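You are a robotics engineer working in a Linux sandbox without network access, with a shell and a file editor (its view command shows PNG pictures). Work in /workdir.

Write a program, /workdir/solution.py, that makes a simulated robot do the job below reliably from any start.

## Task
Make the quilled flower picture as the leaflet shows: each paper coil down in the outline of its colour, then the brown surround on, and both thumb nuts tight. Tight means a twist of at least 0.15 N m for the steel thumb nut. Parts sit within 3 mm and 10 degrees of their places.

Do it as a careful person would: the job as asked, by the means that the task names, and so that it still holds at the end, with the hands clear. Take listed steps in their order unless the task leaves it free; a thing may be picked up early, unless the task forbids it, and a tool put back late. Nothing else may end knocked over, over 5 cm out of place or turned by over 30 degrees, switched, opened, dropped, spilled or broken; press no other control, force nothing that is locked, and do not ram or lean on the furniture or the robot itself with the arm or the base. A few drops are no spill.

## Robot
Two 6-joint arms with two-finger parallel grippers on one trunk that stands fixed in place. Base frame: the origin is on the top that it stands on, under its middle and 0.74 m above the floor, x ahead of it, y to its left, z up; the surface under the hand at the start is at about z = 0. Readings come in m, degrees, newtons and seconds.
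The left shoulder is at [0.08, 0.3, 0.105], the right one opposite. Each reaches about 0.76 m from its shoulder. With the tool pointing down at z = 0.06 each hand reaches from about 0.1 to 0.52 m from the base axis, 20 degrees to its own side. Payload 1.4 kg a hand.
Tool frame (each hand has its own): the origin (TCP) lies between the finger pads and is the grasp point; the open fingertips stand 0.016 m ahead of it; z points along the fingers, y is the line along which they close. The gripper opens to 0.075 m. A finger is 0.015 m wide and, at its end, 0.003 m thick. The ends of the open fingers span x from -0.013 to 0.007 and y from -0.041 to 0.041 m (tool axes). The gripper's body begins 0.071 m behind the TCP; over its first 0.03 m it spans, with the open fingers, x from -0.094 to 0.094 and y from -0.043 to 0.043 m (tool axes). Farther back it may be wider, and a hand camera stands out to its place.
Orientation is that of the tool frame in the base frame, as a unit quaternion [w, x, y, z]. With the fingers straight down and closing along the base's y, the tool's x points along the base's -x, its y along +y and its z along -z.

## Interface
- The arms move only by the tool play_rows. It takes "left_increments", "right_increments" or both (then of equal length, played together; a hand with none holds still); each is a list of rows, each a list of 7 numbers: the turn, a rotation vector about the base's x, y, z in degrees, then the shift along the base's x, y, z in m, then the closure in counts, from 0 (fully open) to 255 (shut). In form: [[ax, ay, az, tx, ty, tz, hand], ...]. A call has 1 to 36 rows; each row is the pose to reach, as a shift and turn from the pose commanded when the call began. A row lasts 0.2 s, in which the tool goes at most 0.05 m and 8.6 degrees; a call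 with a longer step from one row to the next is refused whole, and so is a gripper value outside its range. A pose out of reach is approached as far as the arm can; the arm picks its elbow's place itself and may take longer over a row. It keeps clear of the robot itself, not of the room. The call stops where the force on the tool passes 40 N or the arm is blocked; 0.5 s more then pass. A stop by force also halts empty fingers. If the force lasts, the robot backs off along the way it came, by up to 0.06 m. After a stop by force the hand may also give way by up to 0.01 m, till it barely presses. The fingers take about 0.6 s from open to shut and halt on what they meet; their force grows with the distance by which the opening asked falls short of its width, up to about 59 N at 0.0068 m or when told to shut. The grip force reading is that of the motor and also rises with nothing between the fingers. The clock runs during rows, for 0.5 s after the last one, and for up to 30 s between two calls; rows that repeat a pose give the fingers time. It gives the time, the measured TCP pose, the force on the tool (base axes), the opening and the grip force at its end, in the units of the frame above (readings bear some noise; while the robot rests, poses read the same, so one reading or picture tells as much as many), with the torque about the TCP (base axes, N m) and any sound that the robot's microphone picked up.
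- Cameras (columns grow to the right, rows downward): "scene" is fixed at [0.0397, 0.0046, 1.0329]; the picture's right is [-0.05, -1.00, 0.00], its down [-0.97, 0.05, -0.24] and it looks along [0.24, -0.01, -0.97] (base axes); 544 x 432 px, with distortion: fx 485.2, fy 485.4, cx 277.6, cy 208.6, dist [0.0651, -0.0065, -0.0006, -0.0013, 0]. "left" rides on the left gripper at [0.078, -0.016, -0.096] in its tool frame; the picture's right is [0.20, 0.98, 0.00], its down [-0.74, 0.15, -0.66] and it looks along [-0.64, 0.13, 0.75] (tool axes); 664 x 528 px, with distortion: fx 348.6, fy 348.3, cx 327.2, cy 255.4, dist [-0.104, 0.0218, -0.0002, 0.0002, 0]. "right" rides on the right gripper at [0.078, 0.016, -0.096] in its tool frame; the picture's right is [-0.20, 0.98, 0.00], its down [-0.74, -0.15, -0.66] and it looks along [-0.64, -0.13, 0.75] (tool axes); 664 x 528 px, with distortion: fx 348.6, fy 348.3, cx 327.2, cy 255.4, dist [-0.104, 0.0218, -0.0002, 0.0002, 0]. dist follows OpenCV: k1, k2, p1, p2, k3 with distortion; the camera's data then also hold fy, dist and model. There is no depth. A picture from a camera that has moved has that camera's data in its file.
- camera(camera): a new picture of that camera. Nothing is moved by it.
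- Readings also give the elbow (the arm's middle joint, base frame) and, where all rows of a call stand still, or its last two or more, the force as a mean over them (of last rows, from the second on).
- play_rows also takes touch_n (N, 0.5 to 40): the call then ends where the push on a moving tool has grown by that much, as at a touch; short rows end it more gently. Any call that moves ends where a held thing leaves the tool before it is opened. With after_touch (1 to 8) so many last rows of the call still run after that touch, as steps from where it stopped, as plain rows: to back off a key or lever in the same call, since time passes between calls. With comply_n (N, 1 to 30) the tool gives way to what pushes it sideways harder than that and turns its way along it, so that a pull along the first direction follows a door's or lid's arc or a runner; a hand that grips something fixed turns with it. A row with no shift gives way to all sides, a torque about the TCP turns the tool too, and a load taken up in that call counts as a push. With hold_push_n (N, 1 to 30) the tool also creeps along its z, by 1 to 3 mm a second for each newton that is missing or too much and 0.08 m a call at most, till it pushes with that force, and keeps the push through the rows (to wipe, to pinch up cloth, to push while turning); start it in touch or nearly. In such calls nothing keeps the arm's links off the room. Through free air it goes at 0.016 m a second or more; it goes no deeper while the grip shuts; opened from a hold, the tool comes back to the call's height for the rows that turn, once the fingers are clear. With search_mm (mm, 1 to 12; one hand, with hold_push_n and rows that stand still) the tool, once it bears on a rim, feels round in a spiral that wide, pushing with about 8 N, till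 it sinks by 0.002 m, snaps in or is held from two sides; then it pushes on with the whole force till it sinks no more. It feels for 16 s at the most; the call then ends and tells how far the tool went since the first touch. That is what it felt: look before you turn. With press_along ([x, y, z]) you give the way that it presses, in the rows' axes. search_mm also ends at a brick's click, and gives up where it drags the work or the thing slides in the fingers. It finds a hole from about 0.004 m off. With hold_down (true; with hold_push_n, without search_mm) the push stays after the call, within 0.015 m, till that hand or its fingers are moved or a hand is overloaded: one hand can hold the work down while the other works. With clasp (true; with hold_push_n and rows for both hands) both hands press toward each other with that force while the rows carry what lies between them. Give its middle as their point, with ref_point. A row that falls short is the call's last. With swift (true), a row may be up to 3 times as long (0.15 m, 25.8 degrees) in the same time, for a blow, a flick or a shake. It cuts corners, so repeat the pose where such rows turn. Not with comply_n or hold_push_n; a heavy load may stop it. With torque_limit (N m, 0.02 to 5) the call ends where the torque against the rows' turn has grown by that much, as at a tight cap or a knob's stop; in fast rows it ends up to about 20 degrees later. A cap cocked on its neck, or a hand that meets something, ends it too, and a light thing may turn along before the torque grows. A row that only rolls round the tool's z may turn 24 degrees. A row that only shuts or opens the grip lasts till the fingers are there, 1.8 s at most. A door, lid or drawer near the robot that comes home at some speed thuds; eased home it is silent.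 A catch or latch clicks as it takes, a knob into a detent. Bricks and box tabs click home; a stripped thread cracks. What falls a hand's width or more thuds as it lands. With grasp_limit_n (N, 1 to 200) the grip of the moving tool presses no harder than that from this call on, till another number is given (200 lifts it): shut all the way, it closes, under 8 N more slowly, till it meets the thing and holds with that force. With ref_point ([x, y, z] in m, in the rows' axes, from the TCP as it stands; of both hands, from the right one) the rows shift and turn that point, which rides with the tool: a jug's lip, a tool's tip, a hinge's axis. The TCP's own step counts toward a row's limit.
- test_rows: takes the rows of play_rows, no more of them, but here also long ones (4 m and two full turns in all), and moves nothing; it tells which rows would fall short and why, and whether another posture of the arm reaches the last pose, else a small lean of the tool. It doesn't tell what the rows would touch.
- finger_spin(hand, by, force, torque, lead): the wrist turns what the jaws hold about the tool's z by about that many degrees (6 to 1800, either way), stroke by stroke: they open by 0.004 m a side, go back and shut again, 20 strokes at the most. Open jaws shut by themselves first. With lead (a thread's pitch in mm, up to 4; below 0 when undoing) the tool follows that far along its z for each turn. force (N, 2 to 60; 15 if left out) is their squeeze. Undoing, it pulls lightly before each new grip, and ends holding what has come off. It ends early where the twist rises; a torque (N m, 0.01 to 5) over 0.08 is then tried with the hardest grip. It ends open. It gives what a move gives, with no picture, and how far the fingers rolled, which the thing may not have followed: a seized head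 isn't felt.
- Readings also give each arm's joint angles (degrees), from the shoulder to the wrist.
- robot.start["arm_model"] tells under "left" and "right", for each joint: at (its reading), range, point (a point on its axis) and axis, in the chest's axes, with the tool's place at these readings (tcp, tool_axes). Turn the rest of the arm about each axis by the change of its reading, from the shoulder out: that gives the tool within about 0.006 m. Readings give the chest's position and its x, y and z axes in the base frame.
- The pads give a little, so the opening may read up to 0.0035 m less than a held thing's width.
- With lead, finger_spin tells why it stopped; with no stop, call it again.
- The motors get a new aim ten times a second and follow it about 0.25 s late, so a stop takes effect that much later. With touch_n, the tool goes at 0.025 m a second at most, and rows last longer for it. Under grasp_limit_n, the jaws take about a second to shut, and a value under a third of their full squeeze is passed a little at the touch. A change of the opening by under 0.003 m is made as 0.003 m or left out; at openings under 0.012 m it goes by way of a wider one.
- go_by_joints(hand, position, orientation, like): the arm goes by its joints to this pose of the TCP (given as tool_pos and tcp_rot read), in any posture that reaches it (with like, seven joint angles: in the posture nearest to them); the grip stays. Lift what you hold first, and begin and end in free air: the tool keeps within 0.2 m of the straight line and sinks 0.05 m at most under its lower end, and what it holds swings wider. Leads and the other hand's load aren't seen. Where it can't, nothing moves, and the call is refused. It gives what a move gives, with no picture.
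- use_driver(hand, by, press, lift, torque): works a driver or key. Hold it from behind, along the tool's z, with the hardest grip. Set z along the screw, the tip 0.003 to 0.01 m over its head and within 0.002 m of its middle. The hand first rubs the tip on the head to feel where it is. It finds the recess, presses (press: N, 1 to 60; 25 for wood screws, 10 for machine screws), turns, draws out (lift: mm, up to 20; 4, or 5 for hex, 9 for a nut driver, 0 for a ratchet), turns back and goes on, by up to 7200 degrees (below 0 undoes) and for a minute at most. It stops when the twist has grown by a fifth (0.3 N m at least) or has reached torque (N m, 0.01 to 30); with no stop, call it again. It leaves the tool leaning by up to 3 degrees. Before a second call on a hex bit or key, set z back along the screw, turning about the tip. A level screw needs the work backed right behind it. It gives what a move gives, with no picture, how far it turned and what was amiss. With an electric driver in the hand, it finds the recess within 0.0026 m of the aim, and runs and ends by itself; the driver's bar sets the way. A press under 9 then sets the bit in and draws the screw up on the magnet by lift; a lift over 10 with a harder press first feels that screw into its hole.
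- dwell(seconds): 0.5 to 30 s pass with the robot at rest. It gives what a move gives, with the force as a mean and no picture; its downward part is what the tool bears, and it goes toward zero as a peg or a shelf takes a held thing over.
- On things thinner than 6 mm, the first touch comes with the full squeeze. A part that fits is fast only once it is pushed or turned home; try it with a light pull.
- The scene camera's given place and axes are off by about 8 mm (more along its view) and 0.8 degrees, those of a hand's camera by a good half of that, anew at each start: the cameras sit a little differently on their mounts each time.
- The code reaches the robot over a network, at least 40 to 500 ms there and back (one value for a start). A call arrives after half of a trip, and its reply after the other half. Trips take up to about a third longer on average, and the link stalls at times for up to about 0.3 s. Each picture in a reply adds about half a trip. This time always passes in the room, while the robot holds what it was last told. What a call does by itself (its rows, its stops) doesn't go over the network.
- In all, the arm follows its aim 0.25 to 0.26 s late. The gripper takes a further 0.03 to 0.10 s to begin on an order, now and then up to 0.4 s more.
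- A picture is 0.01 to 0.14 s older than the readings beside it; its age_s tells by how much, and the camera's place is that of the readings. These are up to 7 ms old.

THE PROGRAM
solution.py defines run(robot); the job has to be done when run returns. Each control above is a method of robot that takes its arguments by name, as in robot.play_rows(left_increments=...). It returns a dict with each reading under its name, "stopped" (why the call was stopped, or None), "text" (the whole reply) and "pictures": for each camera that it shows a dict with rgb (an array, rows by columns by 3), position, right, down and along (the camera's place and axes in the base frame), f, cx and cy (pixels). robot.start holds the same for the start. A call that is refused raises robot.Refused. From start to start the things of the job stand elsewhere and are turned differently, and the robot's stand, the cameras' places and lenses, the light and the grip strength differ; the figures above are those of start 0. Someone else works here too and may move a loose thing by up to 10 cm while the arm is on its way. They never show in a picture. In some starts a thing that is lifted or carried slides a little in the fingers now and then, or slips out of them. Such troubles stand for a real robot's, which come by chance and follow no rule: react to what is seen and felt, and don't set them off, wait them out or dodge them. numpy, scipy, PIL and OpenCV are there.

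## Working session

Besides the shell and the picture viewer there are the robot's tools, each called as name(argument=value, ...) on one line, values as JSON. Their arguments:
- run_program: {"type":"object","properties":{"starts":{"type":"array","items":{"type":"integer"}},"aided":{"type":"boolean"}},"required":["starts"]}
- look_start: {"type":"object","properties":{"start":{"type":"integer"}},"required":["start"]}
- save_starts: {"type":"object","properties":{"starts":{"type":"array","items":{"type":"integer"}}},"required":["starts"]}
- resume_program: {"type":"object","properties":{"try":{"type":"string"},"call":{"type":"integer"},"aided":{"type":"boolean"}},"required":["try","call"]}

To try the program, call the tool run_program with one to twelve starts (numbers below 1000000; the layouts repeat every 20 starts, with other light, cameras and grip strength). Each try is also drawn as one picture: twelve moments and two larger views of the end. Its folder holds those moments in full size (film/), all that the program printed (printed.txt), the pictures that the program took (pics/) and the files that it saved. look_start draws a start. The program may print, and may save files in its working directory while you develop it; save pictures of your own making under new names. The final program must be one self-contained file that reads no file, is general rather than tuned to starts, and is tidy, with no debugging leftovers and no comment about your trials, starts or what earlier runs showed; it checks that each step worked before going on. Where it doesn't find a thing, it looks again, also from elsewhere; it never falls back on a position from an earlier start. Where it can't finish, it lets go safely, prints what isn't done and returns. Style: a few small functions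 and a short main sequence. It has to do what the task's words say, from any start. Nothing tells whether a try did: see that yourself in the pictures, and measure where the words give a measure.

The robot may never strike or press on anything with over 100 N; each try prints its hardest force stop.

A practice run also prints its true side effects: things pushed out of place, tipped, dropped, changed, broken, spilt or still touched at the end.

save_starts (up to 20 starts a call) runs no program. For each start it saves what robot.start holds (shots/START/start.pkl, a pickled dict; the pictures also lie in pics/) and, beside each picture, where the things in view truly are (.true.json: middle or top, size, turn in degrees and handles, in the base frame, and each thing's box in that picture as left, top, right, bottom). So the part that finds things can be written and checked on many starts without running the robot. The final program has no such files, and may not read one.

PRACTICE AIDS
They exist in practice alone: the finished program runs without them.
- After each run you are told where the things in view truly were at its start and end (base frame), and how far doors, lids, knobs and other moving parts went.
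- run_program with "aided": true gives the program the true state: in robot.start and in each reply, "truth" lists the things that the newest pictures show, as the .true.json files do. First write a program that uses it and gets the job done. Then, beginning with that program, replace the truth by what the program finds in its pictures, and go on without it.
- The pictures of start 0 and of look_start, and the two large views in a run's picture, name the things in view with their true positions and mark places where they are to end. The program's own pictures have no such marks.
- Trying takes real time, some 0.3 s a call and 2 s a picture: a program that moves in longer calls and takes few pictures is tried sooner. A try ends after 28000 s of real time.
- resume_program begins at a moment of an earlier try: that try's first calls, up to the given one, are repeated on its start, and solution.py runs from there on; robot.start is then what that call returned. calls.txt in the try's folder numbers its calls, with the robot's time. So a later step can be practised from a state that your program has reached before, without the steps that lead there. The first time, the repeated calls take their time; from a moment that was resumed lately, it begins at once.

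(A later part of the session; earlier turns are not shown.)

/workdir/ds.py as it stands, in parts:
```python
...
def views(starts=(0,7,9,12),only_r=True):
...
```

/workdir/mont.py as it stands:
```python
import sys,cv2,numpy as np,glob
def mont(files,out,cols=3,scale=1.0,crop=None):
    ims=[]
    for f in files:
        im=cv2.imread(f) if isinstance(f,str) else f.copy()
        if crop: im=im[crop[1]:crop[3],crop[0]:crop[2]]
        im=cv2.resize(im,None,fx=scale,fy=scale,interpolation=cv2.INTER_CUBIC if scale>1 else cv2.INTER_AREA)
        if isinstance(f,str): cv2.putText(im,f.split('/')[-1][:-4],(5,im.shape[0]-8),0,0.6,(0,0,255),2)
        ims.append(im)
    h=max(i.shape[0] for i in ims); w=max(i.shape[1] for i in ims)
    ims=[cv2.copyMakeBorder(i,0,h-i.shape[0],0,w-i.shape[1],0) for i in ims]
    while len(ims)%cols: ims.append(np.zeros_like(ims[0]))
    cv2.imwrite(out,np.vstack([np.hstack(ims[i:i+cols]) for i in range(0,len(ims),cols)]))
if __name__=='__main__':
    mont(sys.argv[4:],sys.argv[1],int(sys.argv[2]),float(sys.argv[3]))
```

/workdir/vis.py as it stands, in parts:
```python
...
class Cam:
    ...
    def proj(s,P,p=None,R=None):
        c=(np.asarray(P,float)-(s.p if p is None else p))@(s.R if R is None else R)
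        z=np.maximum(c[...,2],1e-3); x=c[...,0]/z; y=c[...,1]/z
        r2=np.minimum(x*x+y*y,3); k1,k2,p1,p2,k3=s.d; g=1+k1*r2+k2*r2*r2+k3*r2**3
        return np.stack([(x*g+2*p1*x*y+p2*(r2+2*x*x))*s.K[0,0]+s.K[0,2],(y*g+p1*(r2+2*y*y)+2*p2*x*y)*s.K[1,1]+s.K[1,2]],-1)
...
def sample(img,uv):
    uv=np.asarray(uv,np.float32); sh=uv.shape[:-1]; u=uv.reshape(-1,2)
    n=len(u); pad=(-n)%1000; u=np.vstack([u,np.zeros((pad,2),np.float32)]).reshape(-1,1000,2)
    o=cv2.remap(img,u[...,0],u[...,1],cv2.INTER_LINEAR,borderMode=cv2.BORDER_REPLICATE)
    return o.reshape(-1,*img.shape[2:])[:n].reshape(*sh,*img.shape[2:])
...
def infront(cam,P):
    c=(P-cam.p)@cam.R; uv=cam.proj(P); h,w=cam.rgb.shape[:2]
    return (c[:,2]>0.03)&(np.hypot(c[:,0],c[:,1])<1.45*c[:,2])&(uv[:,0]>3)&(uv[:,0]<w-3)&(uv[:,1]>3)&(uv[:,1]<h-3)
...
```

View /workdir/v/a.png

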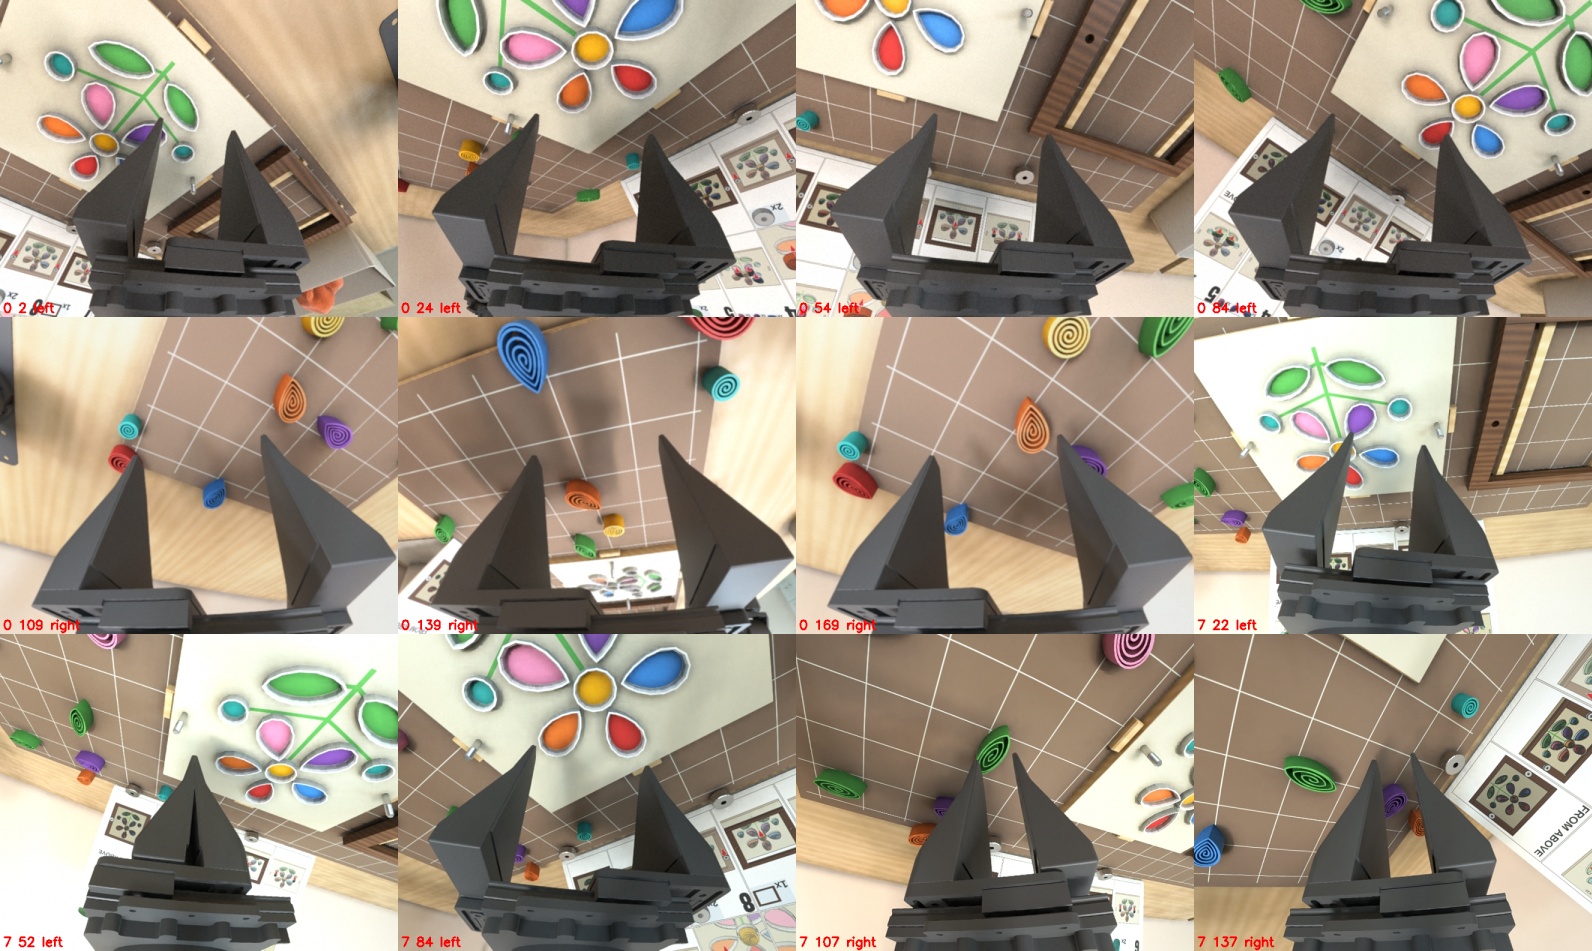

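```bash
cd /workdir; cat > t11.py <<'E'
from ds import *
np.set_printoptions(suppress=True,linewidth=200,precision=2)
import matplotlib
E
python3 t11.py 2>&1 | tail -1
cat > t11.py <<'E'
from ds import *
np.set_printoptions(suppress=True,linewidth=200,precision=2)
V=views((0,7,9,12))
names='yellow red orange pink purple blue green teal green teal'.split()
def ch(p):
    l=np.log(p.astype(float)+8); return np.c_[l[:,0]-l[:,1],l[:,2]-l[:,1]]
canvas=np.full((900,900,3),255,np.uint8)
def plot(px,w):
    c=ch(px)-w
    for (a,b),p in list(zip(c,px))[::max(1,len(px)//400)]:
        cv2.circle(canvas,(int(450+a*250),int(350-b*250)),1,tuple(int(v) for v in p[::-1]),-1)
for s in (0,7,9,12):
  for side in('left','right'):
    W=[c for c in V if c.s==s and c.side==side]
    def grab(P):
        out=[]
        for c in W:
            k=infront(c,P)&(np.linalg.norm(P-c.p,axis=1)<.3); uv=c.proj(P); k&=uv[:,1]<190
            if k.any(): out.append(sample(c.rgb,uv[k]))
        return np.vstack(out) if out else np.zeros((0,3))
    rs=np.random.RandomState(0)
    board=grab(np.c_[rs.uniform(-.1,.19,500),rs.uniform(-.39,.14,500),np.full(500,.016)]); 
    k=(board.sum(1)<450)
    board=board[k]; w=np.median(ch(board),0)
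    cream=grab(np.c_[rs.uniform(.07,.1,200),rs.uniform(-.1,.1,200),np.full(200,.028)])
    table=grab(np.c_[rs.uniform(-.19,-.13,300),rs.uniform(-.4,.4,300),np.full(300,0)])
    print(s,side,'board',np.median(board,0),w,'cream',np.median(cream,0),np.median(ch(cream),0)-w,'table',np.median(table,0),np.median(ch(table),0)-w)
    plot(board,w);plot(cream,w);plot(table,w)
    for n,t in zip(names,W[0].truth):
        P=np.array(t['centre'])-W[0].pc+rs.uniform(-.005,.005,(60,3))
        px=grab(P)
        if len(px)>20:
            plot(px,w)
            if side=='right': print('   ',n,np.median(px,0),np.median(ch(px),0)-w,np.percentile(ch(px)-w,[10,90],0).T.ravel())
for i in range(-6,8): 
    cv2.putText(canvas,'%.2f'%(i/4),(int(450+i*62.5)-12,890),0,.4,(0,0,0)); cv2.putText(canvas,'%.2f'%(i/4),(0,int(350-i*62.5)),0,.4,(0,0,0))
cv2.imwrite('v/a.png',canvas)
E
python3 t11.py; python3 - <<'E'
import json
for s in range(20):
    T=json.load(open(f'/workdir/shots/{s}/pics/000_scene.true.json'))['things']
    p=[t for t in T if t['name']=='picture panel'][0]['centre']; l=[t for t in T if 'leaflet' in t['name']][0]
    print(s,p[:2],round(l['centre'][0]-p[0],3),round(l['centre'][1]-p[1],3),l['size'],l['yaw'],l['tilt'],l['foot_top_z'],[t['name'] for t in T[16:]])
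E
```

```text
ModuleNotFoundError: No module named 'matplotlib'
0 left board [120.  103.   88.5] [ 0.17 -0.14] cream [221. 211. 189.] [-0.13  0.04] table [229. 195. 156.] [-0.01 -0.07]
0 right board [137. 117. 101.] [ 0.17 -0.14] cream [161.  156.  142.5] [-0.15  0.05] table [232. 207. 179.] [-0.07 -0.02]
    yellow [191. 162.  79.] [ 0.01 -0.54] [-0.09  0.17 -1.25 -0.2 ]
    red [183.   61.   57.5] [0.86 0.09] [0.7  1.09 0.07 0.12]
    orange [181.  103.5  60.5] [ 0.36 -0.35] [ 0.17  0.56 -0.63 -0.18]
    pink [227. 173. 209.] [0.14 0.32] [0.08 0.2  0.31 0.34]
    purple [ 97.  62. 126.] [0.24 0.77] [0.18 0.32 0.7  0.9 ]
    blue [ 51.  96. 149.] [-0.73  0.56] [-0.94 -0.65  0.51  0.64]
    green [ 68. 127.  62.] [-0.74 -0.5 ] [-0.89 -0.65 -0.65 -0.39]
    teal [ 75. 175. 177.] [-1.01  0.14] [-1.24 -0.75  0.09  0.15]
    green [ 78.  149.5  74.5] [-0.77 -0.5 ] [-0.81 -0.7  -0.55 -0.45]
7 left board [123. 111.  92.] [ 0.13 -0.16] cream [202. 203. 180.] [-0.14  0.05] table [225.5 203.  162. ] [-0.03 -0.06]
7 right board [134. 113.  95.] [ 0.16 -0.18] cream [229. 228. 203.] [-0.16  0.07] table [237. 215. 175.] [-0.06 -0.02]
    yellow [198. 163.  78.] [ 0.02 -0.51] [-0.07  0.29 -1.35 -0.28]
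    red [158.   61.5  56.5] [0.75 0.12] [0.42 1.58 0.05 0.15]
    orange [142.  60.  24.] [ 0.54 -0.51] [ 0.43  0.66 -0.75 -0.35]
    pink [174. 111. 137.] [0.28 0.36] [0.08 0.72 0.3  0.56]
    purple [ 98.5  68.  125. ] [0.24 0.81] [0.14 0.36 0.69 1.04]
    blue [ 58. 107. 165.] [-0.73  0.56] [-1.15 -0.54  0.47  0.77]
    green [46. 88. 37.] [-0.74 -0.53] [-1.26 -0.59 -1.01 -0.3 ]
    teal [ 87. 216. 209.] [-1.01  0.15] [-1.14 -0.77  0.07  0.16]
    green [41. 81. 37.] [-0.76 -0.51] [-1.09 -0.62 -0.85 -0.32]
    teal [ 35. 112. 104.] [-1.16  0.12] [-1.32 -1.03  0.09  0.14]
9 left board [126. 105.  84.] [ 0.17 -0.19] cream [214. 206. 177.] [-0.14  0.04] table [225.  194.  146.5] [-0.03 -0.07]
9 right board [136. 109.  86.] [ 0.2  -0.22] cream [242. 233. 201.] [-0.17  0.07] table [231. 199. 157.] [-0.07  0.01]
    yellow [140.  101.   31.5] [ 0.12 -0.78] [-0.    0.34 -1.42 -0.37]
    red [235.  81.  71.] [0.77 0.11] [ 0.55  1.16 -0.03  0.14]
    orange [172.  79.  34.] [ 0.49 -0.51] [ 0.38  0.82 -1.07 -0.3 ]
    pink [164. 100. 118.] [0.26 0.36] [0.04 0.83 0.31 0.55]
    blue [ 49.  87. 123.] [-0.72  0.57] [-1.13 -0.59  0.5   0.77]
    green [45. 80. 32.] [-0.74 -0.54] [-1.14 -0.59 -1.03 -0.29]
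    green [43. 83. 33.] [-0.76 -0.51] [-1.25 -0.55 -1.1  -0.24]
    teal [36.  98.5 90. ] [-0.97  0.14] [-1.24 -0.88  0.07  0.16]
12 left board [112.  99.  79.] [ 0.15 -0.18] cream [186. 181. 157.] [-0.12  0.04] table [206. 176. 137.] [-0.01 -0.06]
12 right board [140. 116.  96.] [ 0.18 -0.18] cream [251. 242. 218.] [-0.15  0.09] table [234. 201. 164.] [-0.04 -0.01]
    yellow [203. 168.  83.] [ 0.01 -0.52] [-0.07  0.22 -1.32 -0.34]
    orange [162.5  80.5  37. ] [ 0.47 -0.47] [ 0.35  0.74 -0.92 -0.31]
    pink [190.5 131.5 157. ] [0.19 0.34] [0.1  0.45 0.31 0.42]
    purple [ 92.  59. 112.] [0.22 0.78] [0.15 0.4  0.66 1.02]
    blue [ 48.   94.  142.5] [-0.76  0.58] [-1.05 -0.63  0.5   0.73]
    green [ 54. 100.  47.] [-0.73 -0.47] [-1.04 -0.59 -0.84 -0.31]
    teal [ 41. 121. 115.] [-1.11  0.13] [-1.35 -0.96  0.11  0.14]
    green [ 55.5 110.   45.5] [-0.74 -0.55] [-0.9  -0.65 -0.75 -0.4 ]
0 [0.335, 0.085] 0.334 0.023 [0.42, 0.193, 0.265] -91.0 0 [0.0, 0.265] []
1 [0.335, 0.135] 0.329 -0.084 [0.42, 0.193, 0.265] -91.0 0 [0.0, 0.265] []
2 [0.285, 0.085] 0.328 0.015 [0.42, 0.193, 0.265] -90.0 0 [0.0, 0.265] []Traceback (most recent call last):
  File "<stdin>", line 4, in <module>
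IndexError: list index out of range
```

View /workdir/v/a.png

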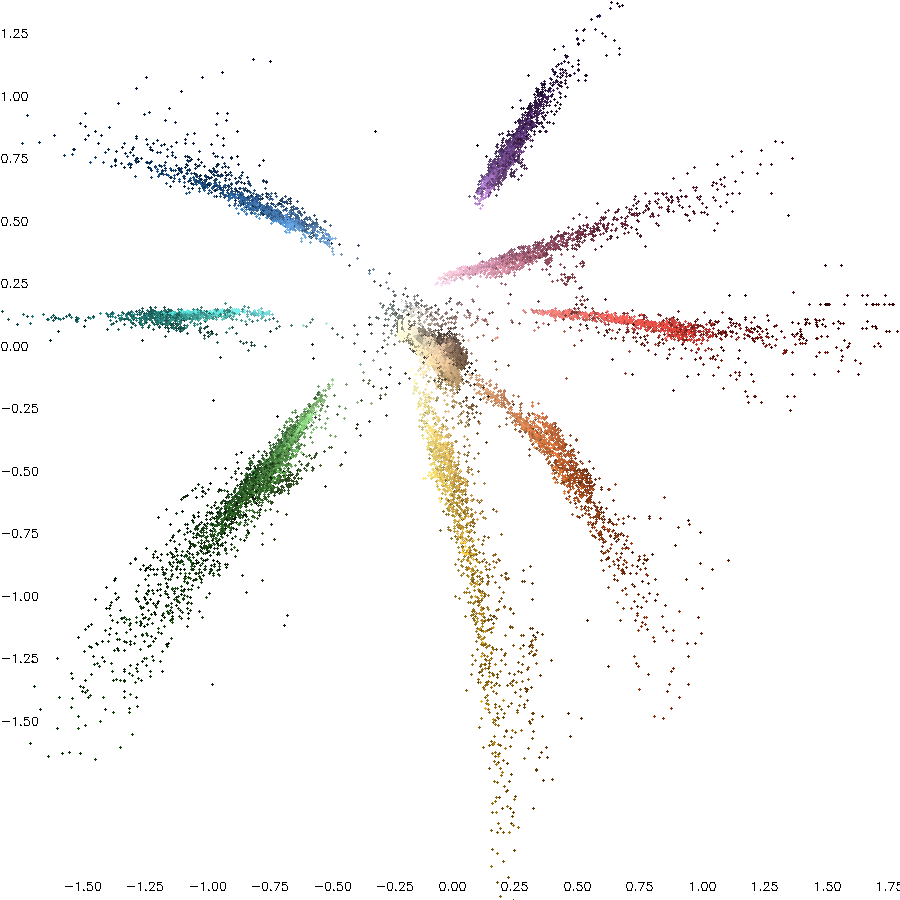

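```bash
cd /workdir; python3 - <<'E'
import json,pickle,numpy as np
from mont import mont
for s in range(20):
    T=json.load(open(f'/workdir/shots/{s}/pics/000_scene.true.json'))['things']
    p=[t for t in T if t['name']=='picture panel'][0]['centre']; l=[t for t in T if 'leaflet' in t['name']]
    c=[t for t in T if 'coil' in t['name']]; n=[t for t in T if 'nut' in t['name']]
    print(s,p[:2],[(round(l['centre'][0]-p[0],3),round(l['centre'][1]-p[1],3),l['yaw']) for l in l],'far',[(int(t['centre'][0]*1000),int(t['centre'][1]*1000),t['tilt']) for t in c if t['centre'][0]>p[0]+.16 or t['tilt']],'nuts',[(int(t['centre'][0]*1000),int(t['centre'][1]*1000)) for t in n],len(c))
import cv2
mont([cv2.imread(f'shots/{s}/pics/000_scene.png') for s in (1,3,6,11,14,19)],'v/a.png',3,1)
E
```

```text
0 [0.335, 0.085] [(0.334, 0.023, -91.0)] far [(198, -111, 90), (530, -150, 0), (505, -13, 0)] nuts [(537, 130), (507, 261)] 10
1 [0.335, 0.135] [(0.329, -0.084, -91.0)] far [(193, -155, 90), (510, -203, 0), (451, -283, 90), (204, -229, 90), (539, -42, 0)] nuts [(481, 284), (534, 188)] 10
2 [0.285, 0.085] [(0.328, 0.015, -90.0)] far [(487, -208, 0), (211, -331, 90)] nuts [(351, -84), (479, 190)] 10
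3 [0.335, 0.035] [] far [(542, -282, 0), (530, 35, 0), (532, -152, 0)] nuts [(483, -101), (531, 121)] 10
4 [0.335, 0.035] [] far [(496, -216, 0), (501, -347, 0), (513, -11, 0)] nuts [(515, -90), (473, 141)] 10
5 [0.335, 0.035] [] far [(410, -379, 90), (505, -58, 0)] nuts [(528, -102), (472, 114)] 10
6 [0.335, 0.035] [] far [(333, -401, 180), (531, 106, 0)] nuts [(519, -96), (517, 17)] 10
7 [0.335, 0.185] [(0.33, 0.0, -90.0)] far [(538, -63, 0), (206, -105, 90)] nuts [(525, 24), (540, 240)] 10
8 [0.335, 0.085] [(0.336, 0.005, -89.0)] far [(393, -349, 180), (519, -119, 0), (203, -312, 90), (501, -238, 0)] nuts [(483, 59), (482, -36)] 10
9 [0.285, 0.085] [(0.342, 0.002, -90.0)] far [(146, -210, 90), (459, 2, 0)] nuts [(444, 51), (439, -89)] 10
10 [0.335, 0.035] [] far [(523, -233, 0), (518, -292, 0), (522, -162, 0)] nuts [(520, -86), (477, 187)] 10
11 [0.335, 0.085] [(0.336, -0.037, -89.0)] far [(530, -190, 0), (505, -244, 0), (506, -5, 0), (195, -206, 90), (527, 37, 0)] nuts [(479, 96), (506, 242)] 10
12 [0.335, 0.035] [] far [(500, -288, 0)] nuts [(494, -143), (513, 153)] 10
13 [0.335, 0.135] [(0.334, -0.02, -92.0)] far [(470, -282, 90)] nuts [(473, 198), (492, 67)] 10
14 [0.335, 0.135] [(0.337, -0.015, -91.0)] far [(496, -121, 0), (514, -217, 0), (542, -63, 0)] nuts [(513, 173), (493, 13)] 10
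15 [0.335, 0.135] [(0.331, -0.027, -92.0)] far [(509, -159, 0), (224, -282, 90), (498, -215, 0), (499, -48, 0)] nuts [(480, 288), (511, 47)] 10
16 [0.335, 0.035] [] far [(508, 121, 0), (540, -277, 0), (533, -134, 0)] nuts [(539, -64), (465, 178)] 10
17 [0.335, 0.035] [] far [(505, -294, 0), (508, -240, 0)] nuts [(502, 49), (514, -138)] 10
18 [0.335, 0.135] [(0.331, -0.009, -91.0)] far [(506, -211, 0), (526, -72, 0)] nuts [(506, -18), (496, 207)] 10
19 [0.335, -0.015] [] far [(197, -394, 90), (581, -313, 180), (517, 65, 0), (540, -138, 0)] nuts [(484, -128), (529, -237)] 10
```

View /workdir/v/a.png

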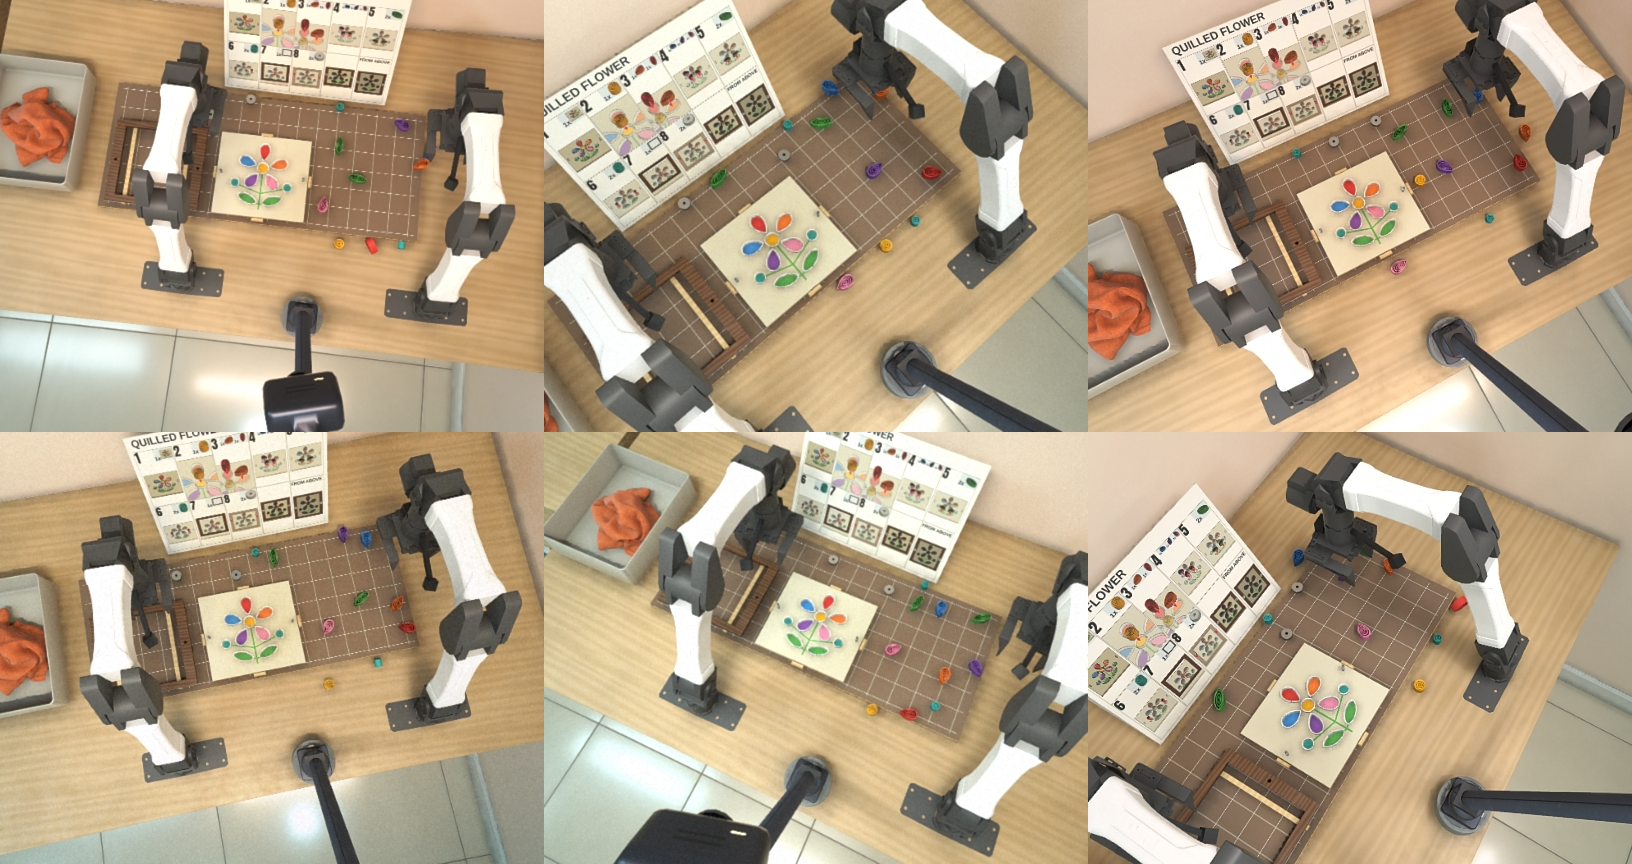

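```bash
cd /workdir; cat > t12.py <<'E'
from ds import *; from mont import mont
V=views((0,7,9,12)); ims=[]
for c in V:
    for t in c.truth:
        if 'nut' in t['name']:
            P=(np.array(t['centre'])-c.pc)[None]; d=np.linalg.norm(P-c.p); uv=c.proj(P)[0]
            if infront(c,P)[0] and d<0.27 and 45<uv[0]<615 and 45<uv[1]<260:
                u,v=uv.astype(int); ims.append((d,cv2.resize(c.rgb[v-40:v+40,u-40:u+40,::-1],None,fx=3,fy=3,interpolation=cv2.INTER_CUBIC)))
ims.sort(key=lambda e:e[0]); print(len(ims),[round(e[0],2) for e in ims[:18]])
mont([e[1] for e in ims[:18]],'v/a.png',6)
ims=[]
for c in V:
    P=np.array([[-0.0,0.2,0.036]]); uv=c.proj(P)[0]
    if infront(c,P)[0] and uv[1]<200 and 60<uv[0]<600: ims.append(c.rgb[...,::-1])
print(len(ims)); mont(ims[::max(1,len(ims)//4)][:4],'v/b.png',2)
E
python3 t12.py
```

```text
20 [np.float64(0.21), np.float64(0.22), np.float64(0.23), np.float64(0.23), np.float64(0.23), np.float64(0.23), np.float64(0.24), np.float64(0.24), np.float64(0.24), np.float64(0.24), np.float64(0.24), np.float64(0.25), np.float64(0.25), np.float64(0.26), np.float64(0.26), np.float64(0.26), np.float64(0.26), np.float64(0.26)]
14
```

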